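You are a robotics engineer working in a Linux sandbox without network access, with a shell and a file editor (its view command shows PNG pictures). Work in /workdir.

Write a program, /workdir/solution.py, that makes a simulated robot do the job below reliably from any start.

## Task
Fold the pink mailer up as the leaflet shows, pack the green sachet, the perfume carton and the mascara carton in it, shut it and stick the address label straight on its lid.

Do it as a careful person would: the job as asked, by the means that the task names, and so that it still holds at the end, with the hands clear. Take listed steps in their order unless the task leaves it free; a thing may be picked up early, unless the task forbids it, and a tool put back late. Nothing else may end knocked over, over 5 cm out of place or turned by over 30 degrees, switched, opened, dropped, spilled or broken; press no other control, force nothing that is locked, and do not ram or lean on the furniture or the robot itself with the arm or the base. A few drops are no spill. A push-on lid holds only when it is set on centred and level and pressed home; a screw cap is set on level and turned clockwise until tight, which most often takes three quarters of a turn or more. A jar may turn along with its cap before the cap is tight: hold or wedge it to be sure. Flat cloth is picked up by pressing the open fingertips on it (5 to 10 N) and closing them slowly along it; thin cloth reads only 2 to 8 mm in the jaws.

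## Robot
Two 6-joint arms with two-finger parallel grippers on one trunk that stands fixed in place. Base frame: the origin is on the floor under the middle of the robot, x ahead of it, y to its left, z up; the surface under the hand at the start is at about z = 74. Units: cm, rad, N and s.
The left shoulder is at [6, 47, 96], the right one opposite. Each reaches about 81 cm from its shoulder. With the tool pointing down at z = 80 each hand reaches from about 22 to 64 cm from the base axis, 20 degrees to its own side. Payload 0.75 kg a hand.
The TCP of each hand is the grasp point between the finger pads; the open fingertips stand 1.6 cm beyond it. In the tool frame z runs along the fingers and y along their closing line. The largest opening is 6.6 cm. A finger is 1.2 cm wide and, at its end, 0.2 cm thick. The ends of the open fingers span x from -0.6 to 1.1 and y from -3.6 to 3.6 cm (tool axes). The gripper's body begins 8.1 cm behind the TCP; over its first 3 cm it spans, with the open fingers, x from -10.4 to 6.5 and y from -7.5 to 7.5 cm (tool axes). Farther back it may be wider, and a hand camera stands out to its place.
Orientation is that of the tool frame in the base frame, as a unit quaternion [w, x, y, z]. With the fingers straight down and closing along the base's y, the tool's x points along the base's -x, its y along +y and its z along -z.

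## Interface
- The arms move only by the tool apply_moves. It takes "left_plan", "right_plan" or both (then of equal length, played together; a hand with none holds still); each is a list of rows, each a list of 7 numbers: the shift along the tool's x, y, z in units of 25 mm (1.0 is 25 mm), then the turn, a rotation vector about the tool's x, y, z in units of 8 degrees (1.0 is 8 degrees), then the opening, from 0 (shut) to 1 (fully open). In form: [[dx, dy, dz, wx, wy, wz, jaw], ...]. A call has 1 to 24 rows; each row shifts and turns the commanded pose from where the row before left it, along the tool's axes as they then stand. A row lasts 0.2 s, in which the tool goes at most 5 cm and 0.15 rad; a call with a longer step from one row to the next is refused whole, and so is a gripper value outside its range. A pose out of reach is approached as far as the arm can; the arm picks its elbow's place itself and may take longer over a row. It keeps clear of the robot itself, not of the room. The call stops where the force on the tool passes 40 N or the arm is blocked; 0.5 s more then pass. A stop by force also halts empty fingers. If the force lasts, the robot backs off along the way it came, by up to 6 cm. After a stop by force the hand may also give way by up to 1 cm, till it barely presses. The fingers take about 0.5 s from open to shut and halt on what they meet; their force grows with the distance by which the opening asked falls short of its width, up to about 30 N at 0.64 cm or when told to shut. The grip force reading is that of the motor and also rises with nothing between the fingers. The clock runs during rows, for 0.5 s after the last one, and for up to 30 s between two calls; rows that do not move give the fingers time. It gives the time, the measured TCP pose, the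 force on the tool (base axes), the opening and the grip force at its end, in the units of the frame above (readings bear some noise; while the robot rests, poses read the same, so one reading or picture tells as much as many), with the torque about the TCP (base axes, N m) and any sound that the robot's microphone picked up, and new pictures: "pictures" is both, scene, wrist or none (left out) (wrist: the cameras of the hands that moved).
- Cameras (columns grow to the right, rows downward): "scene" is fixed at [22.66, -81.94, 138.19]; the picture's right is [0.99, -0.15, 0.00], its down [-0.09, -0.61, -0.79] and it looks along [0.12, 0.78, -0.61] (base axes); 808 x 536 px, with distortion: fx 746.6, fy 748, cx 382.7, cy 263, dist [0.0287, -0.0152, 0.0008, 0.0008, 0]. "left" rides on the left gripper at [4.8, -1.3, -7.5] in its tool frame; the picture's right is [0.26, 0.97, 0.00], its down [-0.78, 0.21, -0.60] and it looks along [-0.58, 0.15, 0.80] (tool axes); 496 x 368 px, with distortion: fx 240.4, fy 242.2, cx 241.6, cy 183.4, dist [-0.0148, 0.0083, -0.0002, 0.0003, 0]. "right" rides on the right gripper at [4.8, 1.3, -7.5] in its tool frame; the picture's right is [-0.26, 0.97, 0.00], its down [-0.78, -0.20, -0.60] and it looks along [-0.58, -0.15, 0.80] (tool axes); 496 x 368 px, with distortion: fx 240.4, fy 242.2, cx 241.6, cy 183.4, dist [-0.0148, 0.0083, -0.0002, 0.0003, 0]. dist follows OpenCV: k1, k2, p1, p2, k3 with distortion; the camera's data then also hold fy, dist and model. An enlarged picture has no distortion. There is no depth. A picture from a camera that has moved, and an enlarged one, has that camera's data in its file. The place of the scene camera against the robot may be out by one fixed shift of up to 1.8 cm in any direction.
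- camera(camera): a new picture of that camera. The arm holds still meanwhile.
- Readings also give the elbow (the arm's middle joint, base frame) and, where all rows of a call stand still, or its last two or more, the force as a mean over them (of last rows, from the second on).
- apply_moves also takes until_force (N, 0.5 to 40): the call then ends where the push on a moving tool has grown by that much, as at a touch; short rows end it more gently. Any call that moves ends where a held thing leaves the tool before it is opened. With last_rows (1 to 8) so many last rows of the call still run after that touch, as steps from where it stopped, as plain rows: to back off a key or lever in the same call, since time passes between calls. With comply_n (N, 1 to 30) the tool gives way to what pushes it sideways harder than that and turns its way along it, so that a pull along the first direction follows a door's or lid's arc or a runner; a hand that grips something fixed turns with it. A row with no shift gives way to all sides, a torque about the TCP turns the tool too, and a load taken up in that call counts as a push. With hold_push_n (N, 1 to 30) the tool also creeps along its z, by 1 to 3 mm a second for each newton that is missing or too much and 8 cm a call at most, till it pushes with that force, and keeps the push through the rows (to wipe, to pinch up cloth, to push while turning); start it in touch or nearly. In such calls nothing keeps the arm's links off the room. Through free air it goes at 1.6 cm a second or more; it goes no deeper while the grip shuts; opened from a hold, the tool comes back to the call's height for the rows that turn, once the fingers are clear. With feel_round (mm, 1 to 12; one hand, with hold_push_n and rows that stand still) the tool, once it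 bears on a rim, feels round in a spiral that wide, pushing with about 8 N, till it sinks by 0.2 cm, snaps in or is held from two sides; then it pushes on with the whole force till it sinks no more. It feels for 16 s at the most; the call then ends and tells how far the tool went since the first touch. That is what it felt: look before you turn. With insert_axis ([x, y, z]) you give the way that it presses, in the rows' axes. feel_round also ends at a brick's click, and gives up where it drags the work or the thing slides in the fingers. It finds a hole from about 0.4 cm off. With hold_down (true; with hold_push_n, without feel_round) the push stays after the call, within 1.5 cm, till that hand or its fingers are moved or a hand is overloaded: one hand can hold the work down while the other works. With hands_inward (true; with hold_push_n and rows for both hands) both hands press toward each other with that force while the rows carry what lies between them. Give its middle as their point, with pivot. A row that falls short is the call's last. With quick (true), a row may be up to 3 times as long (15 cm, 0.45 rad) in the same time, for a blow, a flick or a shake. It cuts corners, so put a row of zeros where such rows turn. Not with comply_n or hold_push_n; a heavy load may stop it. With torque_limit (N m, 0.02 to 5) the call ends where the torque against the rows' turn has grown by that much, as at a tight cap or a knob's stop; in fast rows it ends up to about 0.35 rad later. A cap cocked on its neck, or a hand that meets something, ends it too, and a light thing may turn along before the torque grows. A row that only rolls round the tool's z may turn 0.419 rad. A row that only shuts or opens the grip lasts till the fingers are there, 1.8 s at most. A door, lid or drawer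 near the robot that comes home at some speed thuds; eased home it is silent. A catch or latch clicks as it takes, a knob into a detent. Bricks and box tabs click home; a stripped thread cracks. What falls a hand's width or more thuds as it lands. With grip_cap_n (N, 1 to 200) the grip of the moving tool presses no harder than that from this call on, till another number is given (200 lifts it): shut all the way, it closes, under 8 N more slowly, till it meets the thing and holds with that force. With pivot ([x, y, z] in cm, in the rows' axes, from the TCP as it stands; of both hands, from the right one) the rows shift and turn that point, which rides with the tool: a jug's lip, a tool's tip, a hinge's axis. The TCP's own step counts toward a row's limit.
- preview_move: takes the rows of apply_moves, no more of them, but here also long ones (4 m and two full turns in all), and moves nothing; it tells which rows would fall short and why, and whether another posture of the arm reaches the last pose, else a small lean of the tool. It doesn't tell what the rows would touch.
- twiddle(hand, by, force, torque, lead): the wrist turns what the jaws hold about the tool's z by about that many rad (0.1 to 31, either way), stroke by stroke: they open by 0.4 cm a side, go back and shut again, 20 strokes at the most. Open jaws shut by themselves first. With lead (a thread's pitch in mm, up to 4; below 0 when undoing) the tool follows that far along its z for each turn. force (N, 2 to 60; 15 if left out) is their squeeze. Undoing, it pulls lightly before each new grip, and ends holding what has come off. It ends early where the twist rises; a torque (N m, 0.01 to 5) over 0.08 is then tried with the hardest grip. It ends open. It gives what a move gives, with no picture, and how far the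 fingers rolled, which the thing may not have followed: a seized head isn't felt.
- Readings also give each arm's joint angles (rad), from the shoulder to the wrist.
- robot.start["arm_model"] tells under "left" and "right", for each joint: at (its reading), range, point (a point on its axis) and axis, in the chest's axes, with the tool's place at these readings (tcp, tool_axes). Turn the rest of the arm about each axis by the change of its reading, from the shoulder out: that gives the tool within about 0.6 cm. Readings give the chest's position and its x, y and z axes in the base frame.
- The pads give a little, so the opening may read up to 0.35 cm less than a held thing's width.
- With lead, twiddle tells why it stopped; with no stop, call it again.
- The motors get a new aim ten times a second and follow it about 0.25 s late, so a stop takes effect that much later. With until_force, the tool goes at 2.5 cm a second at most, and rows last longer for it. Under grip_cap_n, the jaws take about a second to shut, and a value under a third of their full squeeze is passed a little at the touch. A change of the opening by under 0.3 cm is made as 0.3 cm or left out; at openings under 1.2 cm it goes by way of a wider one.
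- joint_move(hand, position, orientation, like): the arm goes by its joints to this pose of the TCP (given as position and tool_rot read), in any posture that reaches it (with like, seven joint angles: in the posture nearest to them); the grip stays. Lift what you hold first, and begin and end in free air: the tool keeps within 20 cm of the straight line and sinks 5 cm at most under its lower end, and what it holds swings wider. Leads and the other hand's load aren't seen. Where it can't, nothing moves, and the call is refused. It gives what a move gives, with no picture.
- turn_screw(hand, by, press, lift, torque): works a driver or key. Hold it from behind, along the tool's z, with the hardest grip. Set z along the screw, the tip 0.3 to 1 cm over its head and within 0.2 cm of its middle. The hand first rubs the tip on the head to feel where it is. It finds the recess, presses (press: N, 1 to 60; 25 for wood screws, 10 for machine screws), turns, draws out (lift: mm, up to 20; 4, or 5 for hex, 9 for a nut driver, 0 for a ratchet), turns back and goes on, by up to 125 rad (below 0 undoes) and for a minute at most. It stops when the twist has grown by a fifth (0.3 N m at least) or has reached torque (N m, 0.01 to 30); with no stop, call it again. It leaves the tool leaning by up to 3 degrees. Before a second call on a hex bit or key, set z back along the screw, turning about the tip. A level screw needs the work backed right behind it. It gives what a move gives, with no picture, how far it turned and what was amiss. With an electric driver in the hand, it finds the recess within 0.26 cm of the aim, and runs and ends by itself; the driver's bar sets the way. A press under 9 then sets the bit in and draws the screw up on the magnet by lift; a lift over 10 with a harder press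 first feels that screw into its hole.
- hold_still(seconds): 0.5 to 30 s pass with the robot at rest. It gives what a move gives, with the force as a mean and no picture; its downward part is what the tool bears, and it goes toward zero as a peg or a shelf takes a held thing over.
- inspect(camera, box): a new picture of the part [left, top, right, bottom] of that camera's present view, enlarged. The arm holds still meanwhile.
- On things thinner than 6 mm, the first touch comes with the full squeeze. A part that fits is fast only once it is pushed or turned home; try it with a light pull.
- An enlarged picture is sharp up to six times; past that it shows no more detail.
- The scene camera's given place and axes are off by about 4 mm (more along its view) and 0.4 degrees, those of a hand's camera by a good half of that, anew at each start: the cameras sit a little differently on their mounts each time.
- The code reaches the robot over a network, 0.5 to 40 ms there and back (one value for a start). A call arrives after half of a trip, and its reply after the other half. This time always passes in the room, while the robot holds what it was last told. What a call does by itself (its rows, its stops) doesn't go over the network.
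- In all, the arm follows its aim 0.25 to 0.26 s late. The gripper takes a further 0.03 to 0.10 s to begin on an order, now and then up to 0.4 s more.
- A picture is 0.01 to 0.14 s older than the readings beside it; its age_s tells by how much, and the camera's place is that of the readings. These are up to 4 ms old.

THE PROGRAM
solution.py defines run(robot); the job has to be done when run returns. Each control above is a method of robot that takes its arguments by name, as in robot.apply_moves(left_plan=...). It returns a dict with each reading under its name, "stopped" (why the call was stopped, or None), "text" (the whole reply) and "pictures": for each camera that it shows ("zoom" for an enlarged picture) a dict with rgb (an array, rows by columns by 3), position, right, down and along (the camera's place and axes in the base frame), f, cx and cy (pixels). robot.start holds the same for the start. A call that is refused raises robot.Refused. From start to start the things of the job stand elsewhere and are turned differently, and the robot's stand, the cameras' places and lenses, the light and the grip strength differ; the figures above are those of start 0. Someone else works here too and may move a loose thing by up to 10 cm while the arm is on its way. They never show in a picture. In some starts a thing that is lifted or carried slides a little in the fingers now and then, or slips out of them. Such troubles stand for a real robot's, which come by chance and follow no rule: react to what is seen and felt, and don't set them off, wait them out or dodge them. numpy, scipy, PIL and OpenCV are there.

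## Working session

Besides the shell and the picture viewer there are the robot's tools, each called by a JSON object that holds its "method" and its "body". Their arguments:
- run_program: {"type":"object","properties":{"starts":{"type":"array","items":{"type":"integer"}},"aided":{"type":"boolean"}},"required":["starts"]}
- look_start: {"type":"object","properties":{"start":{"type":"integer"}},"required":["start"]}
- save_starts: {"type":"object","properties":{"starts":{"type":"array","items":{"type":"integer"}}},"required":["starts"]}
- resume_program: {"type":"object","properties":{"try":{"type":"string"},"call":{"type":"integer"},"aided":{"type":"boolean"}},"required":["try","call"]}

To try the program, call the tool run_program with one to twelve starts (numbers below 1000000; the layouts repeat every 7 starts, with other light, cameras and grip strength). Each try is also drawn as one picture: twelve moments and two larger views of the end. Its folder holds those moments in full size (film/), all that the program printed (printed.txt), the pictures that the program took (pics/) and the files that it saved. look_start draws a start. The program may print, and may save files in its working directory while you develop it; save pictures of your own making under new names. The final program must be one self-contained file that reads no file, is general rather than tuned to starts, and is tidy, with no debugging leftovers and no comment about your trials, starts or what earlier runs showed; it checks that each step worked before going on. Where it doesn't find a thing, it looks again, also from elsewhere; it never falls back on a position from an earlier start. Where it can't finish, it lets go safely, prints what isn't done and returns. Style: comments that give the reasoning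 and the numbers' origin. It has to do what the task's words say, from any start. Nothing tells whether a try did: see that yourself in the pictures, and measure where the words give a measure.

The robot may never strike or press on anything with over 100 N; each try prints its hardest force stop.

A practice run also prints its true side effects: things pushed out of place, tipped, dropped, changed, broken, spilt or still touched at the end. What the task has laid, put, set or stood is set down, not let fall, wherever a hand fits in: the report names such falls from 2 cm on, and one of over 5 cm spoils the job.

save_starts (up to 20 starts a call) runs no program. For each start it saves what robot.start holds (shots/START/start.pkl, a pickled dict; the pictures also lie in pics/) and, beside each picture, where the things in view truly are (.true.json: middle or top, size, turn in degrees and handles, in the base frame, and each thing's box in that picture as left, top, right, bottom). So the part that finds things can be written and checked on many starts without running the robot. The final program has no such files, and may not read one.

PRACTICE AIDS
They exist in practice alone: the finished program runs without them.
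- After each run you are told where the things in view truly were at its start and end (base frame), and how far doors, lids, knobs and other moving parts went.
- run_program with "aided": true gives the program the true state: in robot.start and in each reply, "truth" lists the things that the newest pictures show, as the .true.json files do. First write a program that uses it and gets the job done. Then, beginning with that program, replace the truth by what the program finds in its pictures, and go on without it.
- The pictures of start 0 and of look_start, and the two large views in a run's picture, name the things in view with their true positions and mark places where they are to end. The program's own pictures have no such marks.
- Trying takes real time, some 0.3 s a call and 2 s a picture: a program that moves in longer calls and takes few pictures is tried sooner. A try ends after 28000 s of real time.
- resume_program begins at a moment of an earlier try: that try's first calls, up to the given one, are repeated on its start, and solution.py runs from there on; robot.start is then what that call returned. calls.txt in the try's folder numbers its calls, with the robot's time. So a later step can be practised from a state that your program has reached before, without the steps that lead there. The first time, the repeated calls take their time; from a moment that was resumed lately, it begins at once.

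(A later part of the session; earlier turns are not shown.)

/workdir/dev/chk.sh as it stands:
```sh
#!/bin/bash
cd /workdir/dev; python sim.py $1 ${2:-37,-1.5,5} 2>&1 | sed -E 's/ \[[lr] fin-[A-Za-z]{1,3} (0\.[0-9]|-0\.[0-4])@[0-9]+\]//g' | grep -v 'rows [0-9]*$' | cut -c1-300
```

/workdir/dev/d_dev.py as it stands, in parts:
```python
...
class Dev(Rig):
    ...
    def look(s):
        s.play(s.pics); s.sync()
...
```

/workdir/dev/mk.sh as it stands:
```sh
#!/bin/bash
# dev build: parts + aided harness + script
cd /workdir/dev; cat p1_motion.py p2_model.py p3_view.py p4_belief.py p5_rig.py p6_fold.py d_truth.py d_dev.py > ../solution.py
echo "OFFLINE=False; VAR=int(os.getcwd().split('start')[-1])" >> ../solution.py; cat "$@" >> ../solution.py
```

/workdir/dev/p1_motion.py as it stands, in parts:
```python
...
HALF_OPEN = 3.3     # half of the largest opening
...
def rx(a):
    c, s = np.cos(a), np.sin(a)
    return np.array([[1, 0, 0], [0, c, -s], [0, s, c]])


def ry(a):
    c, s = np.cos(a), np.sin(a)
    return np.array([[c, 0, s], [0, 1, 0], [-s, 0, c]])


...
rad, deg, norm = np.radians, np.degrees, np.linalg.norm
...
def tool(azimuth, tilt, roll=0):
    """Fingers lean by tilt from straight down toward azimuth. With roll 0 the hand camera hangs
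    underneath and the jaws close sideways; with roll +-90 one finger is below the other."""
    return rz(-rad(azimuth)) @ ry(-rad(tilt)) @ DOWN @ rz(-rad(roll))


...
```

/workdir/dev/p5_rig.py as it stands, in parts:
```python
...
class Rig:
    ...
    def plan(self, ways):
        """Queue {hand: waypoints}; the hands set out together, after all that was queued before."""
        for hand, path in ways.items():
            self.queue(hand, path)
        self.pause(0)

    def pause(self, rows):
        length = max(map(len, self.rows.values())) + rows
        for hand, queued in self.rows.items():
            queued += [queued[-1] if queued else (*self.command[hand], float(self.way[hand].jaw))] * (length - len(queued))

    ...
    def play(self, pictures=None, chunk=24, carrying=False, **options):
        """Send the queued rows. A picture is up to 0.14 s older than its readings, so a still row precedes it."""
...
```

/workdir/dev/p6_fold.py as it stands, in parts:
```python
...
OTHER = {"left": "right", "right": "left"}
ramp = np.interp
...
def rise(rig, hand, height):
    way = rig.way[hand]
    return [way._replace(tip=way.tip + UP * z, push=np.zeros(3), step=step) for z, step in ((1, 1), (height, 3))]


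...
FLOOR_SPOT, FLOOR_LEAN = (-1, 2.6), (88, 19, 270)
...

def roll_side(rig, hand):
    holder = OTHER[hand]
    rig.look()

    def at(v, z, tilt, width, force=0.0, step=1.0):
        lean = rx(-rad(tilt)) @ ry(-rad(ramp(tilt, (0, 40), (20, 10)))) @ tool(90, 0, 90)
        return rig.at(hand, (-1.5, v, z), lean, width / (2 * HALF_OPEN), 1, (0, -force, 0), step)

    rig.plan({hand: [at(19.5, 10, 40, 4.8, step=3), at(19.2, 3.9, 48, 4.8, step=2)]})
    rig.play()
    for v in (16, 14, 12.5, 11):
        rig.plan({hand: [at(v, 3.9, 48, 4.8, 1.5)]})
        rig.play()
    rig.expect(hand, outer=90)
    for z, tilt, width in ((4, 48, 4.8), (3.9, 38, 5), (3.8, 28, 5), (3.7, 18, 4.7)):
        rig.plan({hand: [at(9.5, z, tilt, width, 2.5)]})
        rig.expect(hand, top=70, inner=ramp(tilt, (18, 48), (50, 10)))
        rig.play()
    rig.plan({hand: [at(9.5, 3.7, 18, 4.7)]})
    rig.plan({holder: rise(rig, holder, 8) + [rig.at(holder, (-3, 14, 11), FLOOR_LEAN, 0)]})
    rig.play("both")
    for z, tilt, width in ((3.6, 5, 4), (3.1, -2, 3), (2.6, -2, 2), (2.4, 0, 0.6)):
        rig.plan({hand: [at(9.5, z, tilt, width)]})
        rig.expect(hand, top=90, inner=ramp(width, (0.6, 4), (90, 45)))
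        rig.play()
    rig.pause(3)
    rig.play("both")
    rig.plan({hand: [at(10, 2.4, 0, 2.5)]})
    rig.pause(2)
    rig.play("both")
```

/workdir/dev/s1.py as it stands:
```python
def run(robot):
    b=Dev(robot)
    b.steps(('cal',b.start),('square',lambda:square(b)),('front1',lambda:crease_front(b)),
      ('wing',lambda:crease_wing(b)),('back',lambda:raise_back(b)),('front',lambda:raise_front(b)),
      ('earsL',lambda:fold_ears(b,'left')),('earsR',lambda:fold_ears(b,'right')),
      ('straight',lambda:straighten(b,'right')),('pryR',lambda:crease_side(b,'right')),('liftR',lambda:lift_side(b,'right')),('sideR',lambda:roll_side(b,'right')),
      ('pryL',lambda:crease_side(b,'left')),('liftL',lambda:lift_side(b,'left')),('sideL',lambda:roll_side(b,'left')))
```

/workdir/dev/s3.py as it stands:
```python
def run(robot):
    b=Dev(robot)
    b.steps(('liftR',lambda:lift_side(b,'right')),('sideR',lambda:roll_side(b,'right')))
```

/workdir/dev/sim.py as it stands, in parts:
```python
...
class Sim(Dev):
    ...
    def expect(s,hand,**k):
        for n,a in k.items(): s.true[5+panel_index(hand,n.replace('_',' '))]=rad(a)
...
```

```bash
cd /workdir/dev; cat p3_view.py p4_belief.py; cat sim.py d_truth.py clr.py mont.py v0.py
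```

```text
PINK = 0.17         # log(R B / G^2) is about 0.33 on the card and 0 or less on table, block and goods


class View:
    """One picture with its camera, and the colour maps that the fitting reads."""

    def __init__(self, picture, hand=None, q=None):
        self.hand, self.q, self.spread = hand, q, SHOT_SPREAD * (1 if hand else 0.2)
        self.rgb = picture["rgb"]
        self.eye = np.array(picture["position"], float)
        self.axes = Rotation.from_matrix(np.array([picture[k] for k in ("right", "down", "along")]).T).as_matrix()
        self.given = self.eye, self.axes
        self.focal = vec(picture["f"], picture.get("fy", picture["f"]))
        self.centre = vec(picture["cx"], picture["cy"])
        self.dist = np.array(picture.get("dist", np.zeros(5)), float)
        smooth = cv2.GaussianBlur(self.rgb.astype(np.float32), (0, 0), 0.7)
        log = np.log(smooth + 8)
        self.colour = np.dstack([log[..., 0] - 2 * log[..., 1] + log[..., 2], log.mean(2)])
        self.pink = cv2.GaussianBlur(self.colour[..., 0], (0, 0), 0.8) > PINK
        # The robot is black. Opening keeps the card's own dark cut edges, which are thin, out of its mask.
        dark = (smooth.max(2) < 62) | ((smooth.max(2) < 85) & ~self.pink)
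        self.robot = cv2.morphologyEx(dark.astype(np.uint8), cv2.MORPH_OPEN, np.ones((7, 7), np.uint8))
        self.pink &= self.robot == 0
        self.evidence = ((2.0 * self.pink - 1) * (self.robot == 0)).astype(np.float32)
        self.maps = np.dstack([self.colour, self.pink, self.robot]).astype(np.float32)

    def project(self, points):
        """Pixels and depths of base-frame points."""
        c = (points - self.eye) @ self.axes
        x = c[..., :2] / np.maximum(c[..., 2:], 0.2)
        r2 = np.minimum((x * x).sum(-1, keepdims=True), 2.0)
        k1, k2, p1, p2 = self.dist[:4]
        x = x * (1 + k1 * r2 + k2 * r2 * r2 + 2 * np.clip(x, -2, 2) @ vec(p2, p1)[:, None]) + vec(p2, p1) * r2
        return x * self.focal + self.centre, c[..., 2]

    def rays(self, pixels):
        K = np.array([[self.focal[0], 0, self.centre[0]], [0, self.focal[1], self.centre[1]], [0, 0, 1]])
        x = cv2.undistortPoints(np.asarray(pixels, float).reshape(-1, 1, 2), K, self.dist).reshape(-1, 2)
        return np.c_[x, np.ones(len(x))] @ self.axes.T

    def on_level(self, pixels, z):
        d = self.rays(pixels)
        return self.eye + d * ((z - self.eye[2]) / d[:, 2])[:, None]

    def sample(self, pixels, maps=None):
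        p = pixels.astype(np.float32)
        return cv2.remap(self.maps if maps is None else maps, p[..., 0], p[..., 1], cv2.INTER_LINEAR, borderMode=cv2.BORDER_REPLICATE)

    def inside(self, pixels, margin=3):
        h, w = self.rgb.shape[:2]
        return (pixels > margin).all(-1) & (pixels < vec(w - 1 - margin, h - 1 - margin)).all(-1)


def rims_seen(view, state, R, t, panels=None):
    """The rim points of the faces turned to the camera: number, place, pixel, picture normal, and how
    many pixels a centimetre's shift along each base axis moves them along that normal."""
    bent = np.abs(np.r_[9, state[6:]]) > 0.45       # a crease that is nearly flat shows no edge
    keep = bent[RIM_CREASE]
    k = np.nonzero(keep if panels is None else keep & panels[RIM_PANEL])[0]
    i = RIM_PANEL[k]
    normal = R[i, :, 2]
    P = np.einsum("nij,nj->ni", R[i], RIM_POINT[k]) + t[i]
    facing = ((view.eye - P) * normal).sum(1)
    P += normal * (np.sign(facing) * HALF)[:, None]
    pixel, depth = view.project(P)
    ok = (depth > 2) & view.inside(pixel) & (np.abs(facing) > 0.1 * norm(view.eye - P, axis=1))
    ok[ok] = ~hidden(R, t, view.eye, P[ok], i[ok])
    k, i, normal, P, pixel, depth = (x[ok] for x in (k, i, normal, P, pixel, depth))
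    out = np.einsum("nij,nj->ni", R[i], RIM_OUT[k])
    plane = np.cross(np.cross(normal, out), P - view.eye)
    plane *= np.sign((plane * out).sum(1))[:, None]
    n = (plane @ view.axes)[:, :2]
    size = norm(n, axis=1)[:, None]
    return k, P, pixel, n / size, plane / size * (view.focal[0] / depth)[:, None]


def find_edges(view, pixel, n, reach):
    """For each rim point the offset along n of the likeliest edge with pink on its inner side (nan: none)."""
    span = int(min(reach.max(), 40)) + 6
    steps = np.arange(-span, span + 1.0)
    line = pixel[:, None] + steps[:, None] * n[:, None]
    across = n[:, None, ::-1] * vec(1, -1)
    seen = sum(view.sample(line + a * across) for a in (-1.5, 0, 1.5)) / 3
    change = seen[:, 2:, :2] - seen[:, :-2, :2]
    strength = np.hypot(np.minimum(change[..., 0], 0) * 1.3, change[..., 1])
    a, b, c = strength[:, 1:-3], strength[:, 2:-2], strength[:, 3:-1]
    steps = steps[3:-3]
    good = (b > a) & (b >= c) & (b > 0.045) & (seen[:, :-6, 2] > 0.6) & (seen[:, 6:, 3] < 0.3)
    good &= (np.abs(steps) < reach[:, None]) & view.inside(line[:, 3:-3])
    merit = np.where(good, np.minimum(b, 0.15) * np.exp(-1.5 * (steps / reach[:, None]) ** 2), 0)
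    rows, best = np.arange(len(pixel)), merit.argmax(1)
    a, b, c = a[rows, best], b[rows, best], c[rows, best]
    offset = steps[best] + 0.5 * (a - c) / np.minimum(a - 2 * b + c, -1e-6)
    return np.where(merit[rows, best] > 0, offset, np.nan), seen[:, span, 3] > 0.3


# What is estimated: the mailer's state, the scene camera's offset, and for each arm six joint
# offsets, its mount on the stand and its camera's mount on the gripper.
BOX, SCENE = slice(0, 22), slice(22, 28)
ARM = {"left": slice(28, 46), "right": slice(46, 64)}
SIZE = 64
ARM_SPREAD = np.r_[rad([1.0, 0.4, 0.4, 3, 3, 3]), 0.7, 0.4, 0.3, rad([0.35, 0.35, 0.1]), [0.2] * 3, rad([0.15] * 3)]
SCENE_SPREAD = np.r_[[1.2] * 3, rad([0.4] * 3)]
SHOT_SPREAD = np.r_[[0.06] * 3, rad([0.12] * 3)]    # noise of the readings that place one picture
# Outline of the left hand's open fingertips as its camera sees them (the right hand's is its mirror image).
FINGER_OUTLINE = np.array([[[1.38, 4.27, -0.97], [0.83, 3.22, 1.65], [-0.19, 3.22, 1.65], [-0.78, 3.24, -0.97]],
                           [[-1.06, -3.58, -0.97], [-0.2, -3.35, 1.65], [0.86, -3.36, 1.65], [1.38, -4.47, -0.97]]])


def true_chain(hand, q, x):
    """chain() with the arm's estimated errors."""
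    e = x[ARM[hand]]
    p, R, points, axes = chain(hand, q + e[:6])
    B, S = rotv(e[9:12]), SHOULDER[hand]
    return S + e[6:9] + B @ (p - S), B @ R, S + e[6:9] + (points - S) @ B.T, axes @ B.T


def aim(view, x, jitter=np.zeros(6)):
    """Put the view's camera where the estimate x has it; gives how its shift and turn depend on x."""
    J = np.zeros((6, SIZE))
    if view.hand is None:
        eye, axes = view.given[0] + x[SCENE][:3], rotv(x[SCENE][3:]) @ view.given[1]
        J[:, SCENE] = np.eye(6)
    else:
        p0, R0 = chain(view.hand, view.q)[:2]
        p, R, points, spin = true_chain(view.hand, view.q, x)
        mount = x[ARM[view.hand]][12:]
        eye = p + R @ ((view.given[0] - p0) @ R0 + mount[:3])
        axes = R @ rotv(mount[3:]) @ R0.T @ view.given[1]
        I, O = np.eye(3), np.zeros((3, 3))
        J[:, ARM[view.hand]] = np.block([[np.cross(spin, eye - points).T, I, np.cross(I, eye - points[0]).T, R, O],
                                         [spin.T, O, I, O, R]])
    view.eye, view.axes = eye + jitter[:3], rotv(jitter[3:]) @ axes
    return J


def solve_robustly(J, r, sigma, tolerance, info, pull):
    """A least-squares step that heeds the prior (info, pull) and discounts residuals beyond the tolerance."""
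    step = np.zeros(len(pull))
    for _ in range(4):
        w = 1 / (sigma ** 2 * (1 + ((r - J @ step) / tolerance) ** 2) ** 2)
        H = J.T @ (J * w[:, None]) + info
        step = np.linalg.solve(H, J.T @ (w * r) + info @ pull)
    return step, H


class Belief:
    """Mean and covariance of all that is estimated, updated from the card's edges in the pictures."""

    def __init__(self):
        self.x = np.zeros(SIZE)
        flat = np.r_[10, 10, 1, 0.01, 1e-4, 1e-4, [1e-3] * 16]
        self.cov = np.diag(np.r_[flat, SCENE_SPREAD, ARM_SPREAD, ARM_SPREAD] ** 2)

    def measure(self, row, surprise, sigma):
        """Kalman update from one number whose dependence on the estimate is row."""
        gain = self.cov @ row / (row @ self.cov @ row + sigma ** 2)
        self.x, self.cov = self.x + gain * surprise, self.cov - np.outer(gain, row @ self.cov)

    def sight_fingers(self, view):
        """The open fingertips show how the camera sits on the gripper."""
        a, b = FINGER_OUTLINE[:, :-1].reshape(-1, 1, 3), FINGER_OUTLINE[:, 1:].reshape(-1, 1, 3)
        mirror = vec(1, SIDE[view.hand], 1)
        points = (a + (b - a) * np.linspace(0.2, 0.8, 6)[:, None]).reshape(-1, 3) * mirror
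        along = np.repeat((b - a)[:, 0], 6, 0) * mirror
        grey = cv2.GaussianBlur(view.rgb.astype(np.float32).mean(2), (0, 0), 1.0)
        info, x = np.linalg.inv(self.cov), self.x.copy()
        mount = slice(ARM[view.hand].stop - 6, ARM[view.hand].stop)
        for reach in (16, 10, 5, 3):
            aim(view, x)
            p, R = true_chain(view.hand, view.q, x)[:2]
            P = p + points @ R.T
            pixel, depth = view.project(P)
            plane = np.cross(P - view.eye, along @ R.T) * SIDE[view.hand]
            n = (plane @ view.axes)[:, :2]
            size = norm(n, axis=1)[:, None]
            g = plane / size * (view.focal[0] / depth)[:, None]
            steps = np.arange(-reach, reach + 0.1, 0.25)
            seen = view.sample(pixel[:, None] + steps[:, None] * (n / size)[:, None], grey)
            rise = seen[:, 8:] - seen[:, :-8]
            ok = rise.max(1) > 12
            J = np.zeros((ok.sum(), SIZE))
            J[:, mount] = -np.c_[g @ R, np.cross(P - view.eye, g) @ R][ok]
            step, H = solve_robustly(J, steps[4:-4][rise.argmax(1)][ok], 2.0, reach, info, self.x - x)
            x += step
        self.x, self.cov = x, np.linalg.inv(H)

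    def fit(self, views, guess=None, jitters=None, reaches=(0.8, 0.6, 0.4, 0.3, 0.2, 0.2)):
        """Gauss-Newton on the rims from the guess on; reaches (cm) is how far each round looks for an edge."""
        total = SIZE + 6 * len(views)
        info = np.diag(np.r_[np.zeros(SIZE), np.concatenate([v.spread for v in views]) ** -2.0])
        info[:SIZE, :SIZE] = np.linalg.inv(self.cov)
        prior = np.r_[self.x, np.zeros(total - SIZE)]
        x = prior.copy()
        if guess is not None:
            x[:SIZE] = guess
        if jitters is not None:
            x[SIZE:] = np.ravel(jitters)
        for reach in reaches:
            R, t = placed(x[BOX])
            spin, pivot = np.einsum("nij,nj->ni", R, AXIS)[1:], (np.einsum("nij,nj->ni", R, HINGE) + t)[1:]
            rows = []
            for number, view in enumerate(views):
                own = slice(SIZE + 6 * number, SIZE + 6 * number + 6)
                camera = aim(view, x[:SIZE], x[own])
                k, P, pixel, n, g = rims_seen(view, x[BOX], R, t)
                if len(k) == 0:
                    continue
                scale = view.focal[0] / norm(P - view.eye, axis=1)
                span = np.clip(reach * scale, 2.5, 30)
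                offset = find_edges(view, pixel, n, span)[0]
                ok = ~np.isnan(offset)
                k, P, g, scale, span, offset = (a[ok] for a in (k, P, g, scale, span, offset))
                J = np.zeros((len(k), total))
                J[:, own] = -np.c_[g, np.cross(P - view.eye, g)]
                J[:, :SIZE] = J[:, own] @ camera
                turn = np.cross(P - t[0], g)
                J[:, :6] = np.c_[g[:, :2], turn[:, 2], g[:, 2], turn[:, :2]]
                J[:, 6:22] = (np.cross(P, g) @ spin.T - g @ np.cross(spin, pivot).T) * CARRIES[1:, RIM_PANEL[k]].T
                # Neighbouring points share their errors, so each counts as several times less sure than it is.
                rows.append((J, offset, np.hypot(1.2, 0.08 * scale) * np.where(RIM_CREASE[k] > 0, 2, 1), 0.6 * span))
            if not rows:
                return self.x, self.cov
            step, H = solve_robustly(*(np.concatenate(column) for column in zip(*rows)), info, prior - x)
            x += step
        return x[:SIZE], np.linalg.inv(H)[:SIZE, :SIZE]

    def swivel(self, view, x, limit=9):
        """The turn of a camera that best lays the model's outline on the pink region."""
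        aim(view, x)
        P, _, n = rims_seen(view, x[BOX], *placed(x[BOX]))[1:4]
        evidence = cv2.GaussianBlur(view.evidence, (0, 0), 3)
        start, best = view.axes, (0, np.zeros(3))
        if len(P) > 10:
            for turn in rad(list(product(np.arange(-limit, limit + 1), np.arange(-limit, limit + 1), (-6, -3, 0, 3, 6)))):
                view.axes = start @ rotv(turn)
                pixel = view.project(P)[0]
                inner, outer = view.sample(np.array([pixel - 4 * n, pixel + 4 * n]), evidence)
                best = max(best, ((inner - outer)[view.inside(pixel)].sum(), start @ turn), key=lambda b: b[0])
        return np.r_[0, 0, 0, best[1]]

    def locate_flat(self, views):
        """Place and yaw of the flat blank: its shape is slid over the pink seen on the table's plane."""
        cell = 0.5
        xs, ys = np.arange(-10, 90, cell), np.arange(-55, 55, cell)
        grid = np.dstack([*np.meshgrid(xs, ys), np.full((len(ys), len(xs)), TABLE + 2 * HALF)])
        evidence = 0
        for view in views:
            aim(view, self.x)
            pixel, depth = view.project(grid)
            evidence = evidence + view.sample(pixel, view.evidence) * (view.inside(pixel) & (depth > 2))
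        best = (-np.inf,)
        for yaw in rad(np.arange(-180, 180, 3)):
            shape = np.zeros((129, 129), np.float32)
            for outline in OUTLINE:
                cv2.fillPoly(shape, [np.round(((outline @ rz(yaw).T)[:, :2] / cell + 64) * 16).astype(np.int32)], 1, shift=4)
            _, score, _, (i, j) = cv2.minMaxLoc(cv2.filter2D(evidence.astype(np.float32), -1, shape, borderType=cv2.BORDER_CONSTANT))
            best = max(best, (score, xs[i], ys[j], yaw))
        return best[0] * cell ** 2, vec(*best[1:])
"""offline check: python dev/sim.py script.py [layout] ; prints reach, singularity and clearances of every play()"""
import sys,json,glob
for f in ('p1_motion','p2_model','p3_view','p4_belief','p5_rig','p6_fold','d_truth','d_dev'): exec(compile(open(f'/workdir/dev/{f}.py').read(),f,'exec'))
def boxes(jaw):
    B={'rail':((-3.6,-7.5,-10.3),(2.5,7.5,-7.5)),'cube':((2.5,-2.4,-9.2),(6.2,2.4,-6.8)),'brkt':((-11.5,-2.5,-14),(-6.5,2.5,-9.5)),'arm':((-6.5,-1.5,-15),(-3,1.5,-12)),'motor':((-3.3,-3.3,-22),(3.3,3.3,-10))}
    for s in(1,-1):
        for z0,z1,hx,y in((-1.5,-.3,1.15,1.25),(-2.8,-1.5,1.5,1.75),(-4,-2.8,1.9,2.15),(-7.5,-4,2.5,2.5)):
            a,b=sorted((s*(3.3*jaw+.2),s*(3.3*jaw+y))); B[f'fin{s}{z0}']=((.2-hx,a,z0),(.2+hx,b,z1))
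    return B
def cloud(lo,hi,d=1.0): return np.array(list(product(*[np.linspace(a,b,max(2,int((b-a)/d)+1)) for a,b in zip(lo,hi)])))
def sdf(P,lo,hi):
    q=np.abs(P-(vec(*lo)+hi)/2)-(vec(*hi)-lo)/2; return (norm(np.maximum(q,0),axis=1)+np.minimum(q.max(1),0)).min()
GRID=[]
for o,(n,off) in zip(OUTLINE,SIDES):
    g=cloud(o.min(0),o.max(0),.6); g=g[(g@n.T>=off-.02).all(1)]; GRID.append(np.r_[np.unique(g,axis=0),o])
OBS={'stand':cloud((10,-50,80),(17.5,50,83.3),2),'block':cloud((26,-40,76.4),(54,-26.5,76.4),2),'cartons':cloud((29,-39,78.1),(44,-28,78.1),1.5),'sachet':cloud((45,-37,76),(51,-29,82.4),1.5),'feeder':cloud((31,32,74),(54,46,81.5),2),'leaflet':cloud((66,-20,74),(66,20,74),2)}
class Fake:
    class Refused(Exception): pass
    def __init__(s): s.start=pickle.load(open('/workdir/shots/2/start.pkl','rb'))
class Sim(Dev):
    def __init__(s,robot):
        super().__init__(robot); s.track={h:[] for h in HANDS}; s.t=0; s.true[:3]=[float(a) for a in (sys.argv[2].split(',') if len(sys.argv)>2 else (36,2,0))]; s.true[2]=rad(s.true[2]); s.sync()
    def start(s):
        s.plan({h:[s.at(h,(4,12,14),(90,60,170),1,frame=(s.frame()[0],np.eye(3)))] for h in HANDS}); s.play()
    def mark(s,n): print('==',n,'t %.0f'%s.t)
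    def add_row(s,h,tip,R,jaw,push):
        super().add_row(h,tip,R,jaw,push); s.track[h]+=[(tip,R,jaw,s.q[h],s.rows[h][-1][:2])]*(len(s.rows[h])-len(s.track[h]))
    def pause(s,n):
        super().pause(n)
        for h in HANDS: w=s.way[h]; s.track[h]+=[(w.tip,w.R,w.jaw,s.q[h],s.rows[h][-1][:2] if s.rows[h] else 0)]*(len(s.rows[h])-len(s.track[h]))
    def call(s,*a,**k): return {'stopped':None,'text':''}
    def play(s,*a,**k):
        s.pause(0)
        n=len(s.rows['left']); s.t+=n*.2+.5*np.ceil(n/24); R,t=placed(s.true); before=getattr(s,'shape',s.true.copy()); s.shape=s.true.copy()
        out={}
        def note(key,d,i):
            if d<out.get(key,(9,))[0]: out[key]=(d,i)
        for i in sorted(set(list(range(0,n,2))+[n-1])) if n else []:
            for h in HANDS:
                tip,A,jaw,q,C=s.track[h][i]; p=tip-A@TIP; Bx=boxes(jaw); loc=lambda P:(P-p)@A
                note(h[0]+' q5',abs(q[4])*3,i); note(h[0]+' reach',60-norm(p-HAND*A[:,2]-SHOULDER[h])-1,i); note(h[0]+' q46',(3.03-max(abs(q[3]),abs(q[5])))*6,i)
                if i: note(h[0]+' qdot',3-10*abs(q-s.track[h][i-1][3]).max()+1,i)
                o=HANDS[h=='left']; t2,A2,j2,_,C2=s.track[o][i]; other=np.concatenate([cloud(*b,2) for b in boxes(j2).values()])@A2.T+t2-A2@TIP
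                oc=((other-t2+A2@TIP)@A2@C2[1].T+C2[0]-C[0])@C[1]
                for nm,(lo,hi) in Bx.items():
                    nm=nm[:3] if nm[:3]=='fin' else nm
                    note(f'{h[0]} {nm}-table',(cloud(lo,hi,99)@A.T+p)[:,2].min()-74+(.6 if nm=='fin' else 0),i)
                    if h=='left': note(f'l {nm}-other',sdf(loc(other),lo,hi),i); note(f'l {nm}-cmd',sdf(oc,lo,hi)-.5,i)
                    for on,P in OBS.items(): note(f'{h[0]} {nm}-{on}',sdf(loc(P),lo,hi),i)
                    if i==n-1 or s.whole:
                        for j in range(17):
                            if abs(R[j,2,2])<.999 or t[j,2]>75: note(f'{h[0]} {nm}-{SHORT[NAMES[j]]}',sdf(loc(GRID[j]@R[j].T+t[j]),lo,hi)-.15,i)
        fr=sys._getframe(1); fr=fr.f_back if fr.f_code.co_name=='look' else fr
        if any(d<0.8 for d,i in out.values()): print(f'{fr.f_code.co_name}:{fr.f_lineno} rows {n}',' '.join(f'[{k} {d:.1f}@{i}]' for k,(d,i) in out.items() if d<0.8))
        if n: s.command={h:s.rows[h][-1][:2] for h in HANDS}
        s.rows={h:[] for h in HANDS}; s.track={h:[] for h in HANDS}
    whole=True
    def touch(s,*a): pass
    def expect_pose(s,p): s.true[:3]=p
    def expect(s,hand,**k):
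        for n,a in k.items(): s.true[5+panel_index(hand,n.replace('_',' '))]=rad(a)
Dev=Sim; OFFLINE=True; VAR=int(os.environ.get("V",2))
exec(compile(open(sys.argv[1]).read(),'script','exec')); run(Fake())

import pickle,glob,os,time
np.set_printoptions(precision=2, suppress=True, linewidth=170)
TN={'front wall':'front','back wall':'back','lid':'lid','tuck flap':'flap'}
for h in HANDS: TN.update({h+' outer wall':h+' outer',h+' wall top':h+' top',h+' inner wall':h+' inner',h+' front ear':h+' front ear',h+' back ear':h+' back ear',h+' lid wing':h+' wing'})
def truth_state(T,st=None):
    st=np.zeros(22) if st is None else st.copy()
    D={t['name']:t for t in T}
    for n,t in D.items():
        if n[12:] in TN: st[5+INDEX[TN[n[12:]]]]=rad(t['now'])
        elif 'now' in t: print('unknown',n)
    if 'pink mailer' in D:
        m=D['pink mailer']; st[:4]=*m['centre'][:2],rad(m['yaw']+90),0
        A=[np.zeros(2)];B=[m['centre'][:2]]
        R,t=placed(np.r_[0,0,0,0,0,0,st[6:]])
        for n,x in D.items():
            if n[12:] in TN:
                i=INDEX[TN[n[12:]]]
                if 'ear' in n or 'wing' in n: continue
                A.append((R[i]@HINGE[i]+t[i])[:2]);B.append(x['pivot'][:2])
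        if len(A)>4 and m['tilt']<1:
            A=np.array(A)@[1,1j];B=np.array(B)@[1,1j]
            y=np.angle(((B-B.mean())*np.conj(A-A.mean())).sum()); c=B.mean()-np.exp(1j*y)*A.mean(); st[:3]=c.real,c.imag,y
    return st
"""clearance of one left-hand pose in the box frame (box at BENCH)"""
import sys
src=open('/workdir/dev/sim.py').read().split('class Fake')[0]; exec(src)
np.set_printoptions(precision=1, suppress=True, linewidth=170)
def state(**f):
    st=np.zeros(22); st[:3]=BENCH
    for n,a in f.items():
        n=n.replace('_',' ')
        for nm in ([n] if n in INDEX else ['left '+n,'right '+n]): st[5+INDEX[nm]]=rad(a)
    return st
def cloud_of(st):
    R,t=placed(st); return {SHORT[NAMES[j]]:GRID[j]@R[j].T+t[j] for j in range(17)}
def clear(C,place,lean,jaw,finger=0,skip=()):
    A=tool(*lean) if isinstance(lean,tuple) else lean
    tip=vec(BENCH[0]+place[0],BENCH[1]+place[1],74+place[2])-A[:,1]*finger*3.3*jaw; p=tip-A@TIP; out={}
    for nm,(lo,hi) in boxes(jaw).items():
        nm=nm[:3] if nm[:3]=='fin' else nm
        d=(cloud(lo,hi,99)@A.T+p)[:,2].min()-74+(.6 if nm=='fin' else 0); out[nm+'-table']=min(d,out.get(nm+'-table',9))
        for k,P in C.items():
            if nm+'-'+k in skip: continue
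            out[nm+'-'+k]=min(sdf((P-p)@A,lo,hi)-.15,out.get(nm+'-'+k,9))
    q=joints('left',p,A)
    if q is None: out['reach']=-9
    else: out['q5']=abs(q[4])*3; out['q46']=(3.03-max(abs(q[3]),abs(q[5])))*6; out['reach']=59-norm(p-HAND*A[:,2]-SHOULDER['left'])
    return sorted((round(float(d),1),k) for k,d in out.items())
import sys,cv2,numpy as np,glob
# usage: mont.py cols width files...
cols=int(sys.argv[1]); W=int(sys.argv[2]); ims=[]
for f in sys.argv[3:]:
    i=cv2.imread(f); h=int(i.shape[0]*W/i.shape[1]); i=cv2.resize(i,(W,h),interpolation=cv2.INTER_AREA)
    cv2.putText(i,f.split('/')[-1][:-4],(3,12),0,0.4,(0,255,255),1); ims.append(i)
rows=[]
for k in range(0,len(ims),cols):
    r=ims[k:k+cols]; H=max(i.shape[0] for i in r)
    r=[np.pad(i,((0,H-i.shape[0]),(0,0),(0,0))) for i in r]; r+= [np.zeros((H,W,3),np.uint8)]*(cols-len(r)); rows.append(np.hstack(r))
cv2.imwrite('/workdir/dev/m.png',np.vstack(rows))
import sys,glob,json,pickle,time
exec(open('/workdir/dev/p1_motion.py').read()); exec(open('/workdir/dev/p2_model.py').read())
np.set_printoptions(precision=2, suppress=True, linewidth=170)
def loadpic(f):
    d=json.load(open(f.replace('.png','.json'))); d={k:np.array(v) if isinstance(v,list) else v for k,v in d.items()}
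    d['rgb']=cv2.imread(f)[:,:,::-1].copy(); return d
exec(open('/workdir/dev/p3_view.py').read()); exec(open('/workdir/dev/p4_belief.py').read())
TN={'front wall':'front','back wall':'back','lid':'lid','tuck flap':'flap'}
for h in HANDS: TN.update({h+' outer wall':h+' outer',h+' wall top':h+' top',h+' inner wall':h+' inner',h+' front ear':h+' front ear',h+' back ear':h+' back ear',h+' lid wing':h+' wing'})
def truth_state(T,st=None):
    st=np.zeros(22) if st is None else st.copy()
    D={t['name']:t for t in T}
    for n,t in D.items():
        if n[12:] in TN: st[5+INDEX[TN[n[12:]]]]=rad(t['now'])
        elif 'now' in t: print('unknown',n)
    if 'pink mailer' in D:
        m=D['pink mailer']; st[:4]=*m['centre'][:2],rad(m['yaw']+90),0
        A=[np.zeros(2)];B=[m['centre'][:2]]
        R,t=placed(np.r_[0,0,0,0,0,0,st[6:]])
        for n,x in D.items():
            if n[12:] in TN:
                i=INDEX[TN[n[12:]]]
                if 'ear' in n or 'wing' in n: continue
                A.append((R[i]@HINGE[i]+t[i])[:2]);B.append(x['pivot'][:2])
        if len(A)>4 and m['tilt']<1:
            A=np.array(A)@[1,1j];B=np.array(B)@[1,1j]
            y=np.angle(((B-B.mean())*np.conj(A-A.mean())).sum()); c=B.mean()-np.exp(1j*y)*A.mean(); st[:3]=c.real,c.imag,y
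    return st
def draw(view,state,z=2,off=True):
    im=cv2.resize(view.rgb[:,:,::-1],None,fx=z,fy=z,interpolation=cv2.INTER_CUBIC)
    R,t=placed(state); k,P,px,n,g=rims_seen(view,state,R,t)
    if len(k)==0: return im
    o,occ=find_edges(view,px,n,np.full(len(k),3.0))
    for p,oo,c in zip(px,o,occ):
        cv2.circle(im,tuple(np.round(((p+.5)*z-.5)*8).astype(int)),10,(255,128,0) if c else (0,0,255) if np.isnan(oo) else (0,255,0),-1,cv2.LINE_AA,3)
    return im
def pnp(view,state,pos=1.5,ang=0.07):
    """free camera; returns residual info"""
    e0,A0=view.eye.copy(),view.axes.copy(); R,t=placed(state)
    # coarse: rotate camera to maximise silhouette agreement
    best=None
    k,P,px,n,g=rims_seen(view,state,R,t); out=np.einsum('nij,nj->ni',R[RIM_PANEL[k]],RIM_OUT[k])
    m=cv2.GaussianBlur((view.pink*2.-1).astype(np.float32)*(view.robot==0),(0,0),3)
    for a in np.arange(-7,7.1,1):
      for b in np.arange(-7,7.1,1):
        for c in np.arange(-6,6.1,3):
            view.axes=A0@rotv(rad([a,b,c])); p,_=view.project(P); ok=view.inside(p)
            s=((view.sample((p-4*n)[None],m)-view.sample((p+4*n)[None],m))[0]*ok).sum()
            if best is None or s>best[0]: best=(s,view.axes)
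    view.axes=best[1]
    W=np.diag([1/pos**2]*3+[1/ang**2]*3)
    for reach in (12,10,8,6,4,3,2.5,2.5,2.5):
        k,P,px,n,g=rims_seen(view,state,R,t)
        o,occ=find_edges(view,px,n,np.full(len(k),float(reach))); ok=~np.isnan(o)
        J=-np.c_[g,np.cross(P-view.eye,g)][ok]; r=o[ok]; d=np.zeros(6)
        x=np.r_[view.eye-e0,logr(view.axes@A0.T)]
        for it in range(4):
            w=1/(1+((r-J@d)/(reach/4))**2)
            H=J.T@(J*w[:,None])+W; d=np.linalg.solve(H,J.T@(w*r)-W@x)
        view.eye=view.eye+d[:3]; view.axes=rotv(d[3:])@view.axes
    return dict(k=k[ok],r=r-J@d,g=g[ok],n=ok.sum(),N=(~occ).sum(),cov=np.linalg.inv(H),e0=e0,A0=A0)

def views_of(r,names=('scene','left','right')):
    return [View(p,*((c,read_joints(r,c)) if c in HANDS else ())) for c,p in r['pictures'].items() if c in names]
```

```bash
cd /workdir; ls runs | tail -20; cat runs/046_start1/printed.txt | cut -c1-260; ls runs/046_start1 runs/046_start1/pics
```

```text
029_start1
029_start2
030_start1
031_start1
031_start2
032_start1
033_start1
034_start1
035_start1
036_start1
037_start1
038_start1
039_start1
040_start1
041_start1
042_start1
043_start1
044_start1
045_start1
046_start1
resume 0.07 pryR
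95 225.1 l -1.5 2.8 0.3 F -1 3 16 w0.0; r 0.1 20.4 8.1 F 5 -4 -2 w6.6; F=86 B=81 Lfe=90 Lbe=91 Lw?3 Ri=41 Rfe=91 Rbe?92 Rw=2 | 38.8 0.5 0.9
  touch left 0.31 -> 0.32
96 228.1 l -1.5 2.8 0.3 F -2 2 19 w0.0; r 0.3 17.7 4.1 F -4 4 2 w0.2; Ro=3 Rt=5 Ri=62 | 38.8 0.5 0.9
97 230.2 r 0.2 14.7 9.3 F 8 -4 -6 w0.2; Ro=54 Rt=-1 Ri=19 | 38.8 0.5 1.0
98 233.3 r -3.8 13.7 4.3 F 1 0 2 w5.3; Ro=24 Rt=0 Ri=34 | 38.8 0.5 0.8
99 235.8 F=86 B=81 Lfe=90 Lbe=91 Lw?3 Ro=42 Rt=-2 Ri=8 Rfe=91 Rbe=92 Rw?2 | 38.8 0.5 0.8
100 236.9 r -3.7 14.0 4.2 F -2 3 0 w0.3; Rt=10 | 38.8 0.5 0.8
101 238.0 r -3.7 15.0 2.9 F -5 6 8 w0.4; Ro=27 Rt=37 | 38.8 0.5 0.8
102 239.3 r -3.5 15.6 1.4 F -4 5 5 w0.4; Ro=10 Rt=69 Ri=6 | 38.8 0.5 0.8
103 240.7 r -3.5 15.7 0.7 F -4 6 4 w0.2; Ro=2 Rt=97 Ri=9 | 38.8 0.5 0.8
105 245.9 r -3.5 12.7 5.8 F -5 9 3 w0.2; Ro=58 Rt=44 Ri=6 | 38.8 0.5 0.9
107 250.9 r -3.6 13.9 12.4 F 1 0 -4 w5.3; Ro=28 Rt=54 Ri=22 | 38.8 0.5 0.8
== mark liftR call 107 t 250.9
108 251.6 F=86 B=81 Lfe=90 Lbe=91 Lw?3 Ro=28 Rt=54 Ri=22 Rfe=91 Rbe?92 | 38.8 0.5 0.8
109 255.0 r -1.5 17.5 5.7 F 1 -0 4 w4.7;  | 38.8 0.5 0.7
110 256.3 r -1.4 14.1 5.9 F -3 3 3 w4.7; Ro=32 Rt=58 Ri=35 | 38.8 0.5 0.7
111 257.2 r -1.3 12.8 5.9 F -6 10 8 w4.7; Ro=40 Rt=62 Ri=38 | 38.8 0.5 0.7
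112 258.1 r -0.3 12.3 6.0 F -11 20 15 w4.8; B=80 Ro=42 Rt=61 | 39.2 0.9 3.0
113 259.1 r 0.8 11.4 6.5 F -11 24 20 w4.7; B=79 Ro=49 Rt=56 Ri=34 | 39.6 1.4 5.5
114 260.5 r 0.7 7.4 8.3 F 3 2 16 w4.6; Ro=89 | 39.8 1.5 6.1
115 261.6 r 0.7 7.3 8.0 F 2 4 8 w4.8; Ro=86 | 39.8 1.5 6.1
116 262.9 r 0.7 6.6 7.8 F 4 4 13 w4.8; Ro=90 | 39.8 1.5 6.1
117 264.2 r 0.8 6.3 7.5 F 1 6 18 w4.9; Rt=54 | 39.8 1.5 6.1
118 266.8 l -3.3 13.8 11.3 F 6 -5 -1 w0.0; r 0.8 6.3 7.5 F 2 3 21 w4.8; F=86 B=79 Lfe=90 Lbe?91 Lw=3 Ro=90 Rt=54 Ri=33 Rfe=91 Rbe=93 | 39.8 1.5 6.1
119 267.8 r 0.8 7.1 6.8 F 0 8 23 w3.9; Ro=86 Rt=60 Ri=36 | 39.7 1.6 6.1
120 269.1 r 0.8 7.1 6.7 F -1 7 26 w3.0; Ro=88 Rt=65 Ri=39 | 39.7 1.6 6.1
121 269.8 r 0.8 7.3 6.6 F 2 -3 36 w2.1; Ro=91 Ri=42 Rfe=98 Rbe=96 | 39.8 1.7 5.9
122 271.0 r 0.8 7.6 6.7 F 3 -3 25 w1.0; Rt=66 Ri=66 Rfe=92 | 39.8 1.8 5.9
123 272.3 F=86 B?79 Lfe=90 Lbe=91 Lw=3 Ro=90 Rt=66 Ri=67 Rfe=91 Rbe=95 | 39.8 1.9 5.9
124 273.7 r 0.9 7.7 6.7 F -5 11 31 w2.5; F=86 B?79 Lfe=90 Lbe=91 Lw=3 Ro=83 Rt=65 Ri=45 Rfe=91 Rbe=88 | 39.8 1.9 5.9
== mark sideR call 124 t 273.7
runs/046_start1:
calls.txt
film
film.png
hist2.pkl
log.pkl
pic099.pkl
pic108.pkl
pic118.pkl
pic123.pkl
pic124.pkl
pics
printed.txt
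solution.py

runs/046_start1/pics:
128_left.json
128_left.png
128_right.json
128_right.png
128_scene.json
128_scene.png
133_left.json
133_left.png
133_right.json
133_right.png
133_scene.json
133_scene.png
143_left.json
143_left.png
143_right.json
143_right.png
143_scene.json
143_scene.png
153_left.json
153_left.png
153_right.json
153_right.png
153_scene.json
153_scene.png
158_left.json
158_left.png
158_right.json
158_right.png
158_scene.json
158_scene.png
159_left.json
159_left.png
159_right.json
159_right.png
159_scene.json
159_scene.png
```

```bash
cd /workdir/dev; python - <<'E'
s=open('p6_fold.py').read()
i=s.index('def roll_side')
s=s[:i]+'''def roll_side(rig, hand):
    holder = OTHER[hand]
    rig.look()

    def at(v, z, tilt, width, force=0.0, step=1.0):
        lean = rx(-rad(tilt)) @ ry(-rad(ramp(tilt, (0, 40, 55), (20, 10, 5)))) @ tool(90, 0, 90)
        return rig.at(hand, (-1.0, v, z), lean, width / (2 * HALF_OPEN), 1, (0, -force, 0), step)

    rig.plan({hand: [at(20, 9, 50, 6.6, step=3), at(19.8, 2.0, 56, 6.6, step=2)]})
    rig.play()
    for v, z, tilt, width in ((16, 2, 56, 6.6), (13.5, 2.1, 56, 6.6), (12.2, 2.6, 54, 6.4), (11, 3.3, 51, 6)):
        rig.plan({hand: [at(v, z, tilt, width, 1.5)]})
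        rig.play()
    rig.expect(hand, outer=90)
    for z, tilt, width in ((3.8, 48, 5.6), (3.8, 38, 5.2), (3.8, 28, 5), (3.7, 18, 4.7)):
        rig.plan({hand: [at(9.5, z, tilt, width, 2.5)]})
        rig.expect(hand, top=70, inner=ramp(tilt, (18, 48), (50, 10)))
        rig.play()
    rig.plan({hand: [at(9.5, 3.7, 18, 4.7)]})
    rig.plan({holder: rise(rig, holder, 8) + [rig.at(holder, (-3, 14, 11), FLOOR_LEAN, 0)]})
    rig.play("both")
    for z, tilt, width in ((3.6, 5, 4), (3.1, -2, 3), (2.6, -2, 2), (2.4, 0, 0.6)):
        rig.plan({hand: [at(9.5, z, tilt, width)]})
        rig.expect(hand, top=90, inner=ramp(width, (0.6, 4), (90, 45)))
        rig.play()
    rig.pause(3)
    rig.play("both")
    rig.plan({hand: [at(10, 2.4, 0, 2.5)]})
    rig.pause(2)
    rig.play("both")
'''
open('p6_fold.py','w').write(s)
E
./chk.sh s1.py | sed -n '/== liftR/,/== sideR/p'
```

```text
== liftR t 176
roll_side:369 rows 16 [r rail-cartons 0.1@15]
roll_side:372 rows 4 [r rail-cartons -0.3@0]
roll_side:372 rows 3 [r fin-Ri -0.6@2]
roll_side:372 rows 2 [r fin-Rt -0.6@1] [r fin-Ri -0.7@1]
roll_side:384 rows 2 [r brkt-Flap 0.2@0]
== sideR t 196
```

```bash
cd /workdir/dev; python - <<'E'
s=open('p6_fold.py').read()
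s=s.replace("[at(20, 9, 50, 6.6, step=3), at(19.8, 2.0, 56, 6.6, step=2)]","[at(20.5, 9, 42, 6.6, step=3), at(20.3, 2.5, 44, 6.6, step=2), at(18, 2.3, 50, 6.6)]")
open('p6_fold.py','w').write(s)
E
./chk.sh s1.py | sed -n '/== liftR/,/== sideR/p'; ./mk.sh s3.py
```

```text
== liftR t 176
roll_side:372 rows 3 [r fin-Ri -0.6@2]
roll_side:372 rows 2 [r fin-Rt -0.6@1] [r fin-Ri -0.7@1]
roll_side:384 rows 2 [r brkt-Flap 0.2@0]
== sideR t 196
```

{"method": "resume_program", "body": {"try": "046_start1", "call": 107, "aided": true}}

```text
start 1: the program ran to its end; ended at 274 s after 17 calls; force stops 0; side effects: swap box right side is still touched; swap box right roll is still touched; swap box right inner is still touched; swap box flap is still touched; picture: runs/047_start1/film.png
truly, at the start (base frame, cm): pink mailer middle [35.0, -4.4, 74.1], turned -60.0 degrees; green sachet middle [48.2, -32.6, 78.4], turned -91.0 degrees; pink mailer inside top [35.4, -4.2, 74.3], turned -60.0 degrees; perfume carton middle [40.7, -32.4, 77.2], turned -89.0 degrees; mascara carton middle [33.2, -32.3, 77.2], turned -83.0 degrees; address label middle [39.2, 38.8, 81.5], turned -110.0 degrees; sample block middle [40.2, -32.4, 75.2], turned -91.0 degrees; pink mailer left outer wall middle [28.8, 6.4, 74.1], turned to -0.0 degrees (shut 90.0, open 0.0); pink mailer right inner wall middle [44.7, -21.3, 74.1], turned to 0.0 degrees (shut 90.0, open 0.0); pink mailer left back ear middle [36.9, 9.9, 74.1], turned to 0.0 degrees (shut 90.0, open 0.0); pink mailer right wall top middle [43.0, -18.3, 74.1], turned to 0.0 degrees (shut 90.0, open 0.0); pink mailer back wall middle [42.7, 0.0, 74.1], turned to -0.0 degrees (shut 90.0, open 0.0); pink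 mailer right front ear middle [33.2, -18.7, 74.1], turned to -0.0 degrees (shut 90.0, open 0.0); pink mailer left wall top middle [27.1, 9.5, 74.1], turned to 0.0 degrees (shut 90.0, open 0.0); pink mailer right outer wall middle [41.3, -15.3, 74.1], turned to -0.0 degrees (shut 90.0, open 0.0); pink mailer left front ear middle [21.8, 1.3, 74.1], turned to -0.0 degrees (shut 90.0, open 0.0)
truly, at the end (base frame, cm): pink mailer middle [38.8, 1.4, 74.5], turned -88.0 degrees; green sachet middle [48.2, -32.6, 78.4], turned -91.0 degrees; pink mailer inside top [39.2, 1.4, 74.6], turned -88.0 degrees; perfume carton middle [40.7, -32.4, 77.2], turned -89.0 degrees; mascara carton middle [33.2, -32.3, 77.2], turned -83.0 degrees; address label middle [39.2, 38.8, 81.5], turned -110.0 degrees; pink mailer right inner wall middle [39.1, -7.0, 81.0], turned to 108.3 degrees (shut 90.0, open 0.0); pink mailer right outer wall middle [39.2, -8.9, 77.8], turned to 69.2 degrees (shut 90.0, open 0.0); pink mailer right wall top middle [39.2, -10.0, 81.2], turned to 8.8 degrees (shut 90.0, open 0.0); pink mailer right front ear middle [35.8, -7.6, 78.0], turned to 90.7 degrees (shut 90.0, open 0.0); pink mailer right back ear middle [43.3, -5.1, 77.7], turned to 150.5 degrees (shut 90.0, open 0.0); pink mailer right lid wing middle [44.1, -8.5, 86.7], turned to 1.4 degrees (shut 90.0, open 0.0); pink mailer front wall middle [32.9, 1.3, 77.6], turned to 86.5 degrees (shut 90.0, open 0.0); pink mailer left front ear middle [35.1, 10.4, 77.3], turned to 89.5 degrees (shut 90.0, open 0.0); pink mailer back wall middle [44.3, 1.7, 77.7], turned to 92.4 degrees (shut 90.0, open 0.0); pink mailer lid middle [43.7, 2.0, 86.3], turned to 1.8 degrees (shut 90.0, open 0.0)
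truly, parts that move: pink mailer left outer wall turns from 90 (shut) to 0 (open) degrees: -0 at the start, -0 to 0.8 on the way, 0.8 at the end; pink mailer right inner wall turns from 90 (shut) to 0 (open) degrees: 0 at the start, 0 to 116.6 on the way, 108.3 at the end; pink mailer left back ear turns from 90 (shut) to 0 (open) degrees: 0 at the start, 0 to 91.3 on the way, 91.1 at the end; pink mailer right wall top turns from 90 (shut) to 0 (open) degrees: 0 at the start, -2.1 to 97.2 on the way, 8.8 at the end; pink mailer back wall turns from 90 (shut) to 0 (open) degrees: -0 at the start, -0 to 92.4 on the way, 92.4 at the end; pink mailer right front ear turns from 90 (shut) to 0 (open) degrees: -0 at the start, -0 to 136.3 on the way, 90.7 at the end; pink mailer left wall top turns from 90 (shut) to 0 (open) degrees: 0 at the start, 0 to 0 on the way, 0 at the end; pink mailer right outer wall turns from 90 (shut) to 0 (open) degrees: -0 at the start, -0 to 70 on the way, 69.2 at the end
resume 0.08 liftR
108 251.7 F=86 B=81 Lfe=90 Lbe=91 Lw?3 Ro=28 Rt=54 Ri=22 Rfe=91 Rbe?92 | 38.8 0.5 0.8
109 255.8 r -0.6 15.8 4.9 F -4 2 4 w6.6; Ri=30 | 38.8 0.5 0.7
110 256.7 r -0.7 14.0 5.0 F -4 1 3 w6.6; Ro=34 Rt=58 Ri=35 | 38.8 0.5 0.7
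111 257.8 r -0.9 11.5 5.0 F -4 3 3 w6.6; Ro=38 Rt=67 Ri=42 | 38.8 0.5 0.7
112 259.3 r -0.9 10.5 5.0 F -2 5 -0 w6.5; Rt=64 Ri=46 | 38.8 0.5 0.7
113 260.7 r -0.7 10.2 4.8 F -4 10 -1 w6.2; Ro=42 Rt=48 Ri=66 | 38.9 0.5 1.2
114 262.1 r -0.3 9.4 4.6 F -3 14 -2 w6.0; B=80 Ro=48 Rt=36 Ri=80 | 39.2 0.9 1.5
115 263.1 r -0.2 8.8 4.5 F 2 9 -1 w5.7; B=82 Ro=55 Rt=24 Ri=95 Rbe=112 | 39.2 0.9 1.5
116 264.4 r -0.3 8.2 4.6 F 1 6 0 w5.7; B=86 Ro=63 Rt=14 Ri=104 Rfe=123 Rbe=133 | 39.1 0.9 0.9
117 266.1 r -0.3 8.0 4.2 F -2 10 -0 w5.5; B=87 Ro=66 Rt=0 Ri=116 Rfe=124 Rbe=138 | 39.0 0.9 0.7
118 268.6 l -3.2 13.9 11.1 F 4 -5 -2 w0.0; r -0.7 7.4 4.4 F -3 5 3 w5.5; F=87 B=87 Lfe=90 Lbe?91 Lw=3 Ro=66 Ri=117 Rfe=123 Rbe=137 | 38.5 1.5 2.0 z74.2 t1
119 269.5 r -0.3 6.8 4.8 F -3 6 8 w5.5; F=91 B=92 Ro=70 Rt=3 Ri=113 Rfe=136 Rbe=152 | 38.8 1.8 1.0 z74.6 t3
120 270.2 r 0.2 6.8 4.9 F -2 7 15 w5.7; F=87 Rt=8 Ri=109 Rfe=99 | 38.9 1.9 2.0 z74.8 t4
121 271.0 r 0.2 6.9 4.7 F 2 -3 16 w5.6; Rfe=91 | 38.9 1.9 2.0 z74.7 t3
122 271.7 r -0.1 7.8 4.4 F 5 -8 7 w5.6;  | 38.6 1.1 2.0 z74.5 t2
123 273.0 F=86 B=92 Lid=2 Lfe=90 Lbe?91 Lw?3 Ro=69 Rt=9 Ri=108 Rfe=91 Rbe=151 | 38.6 1.0 2.0 z74.5 t2
124 274.3 r 0.1 7.4 4.4 F -5 8 13 w5.6; F=86 B=92 Lid=2 Lfe=90 Lbe?91 Lw?3 Ro=69 Rt=9 Ri=108 Rfe=91 Rbe=150 | 38.8 1.4 2.0 z74.5 t2
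== mark sideR call 124 t 274.3
```

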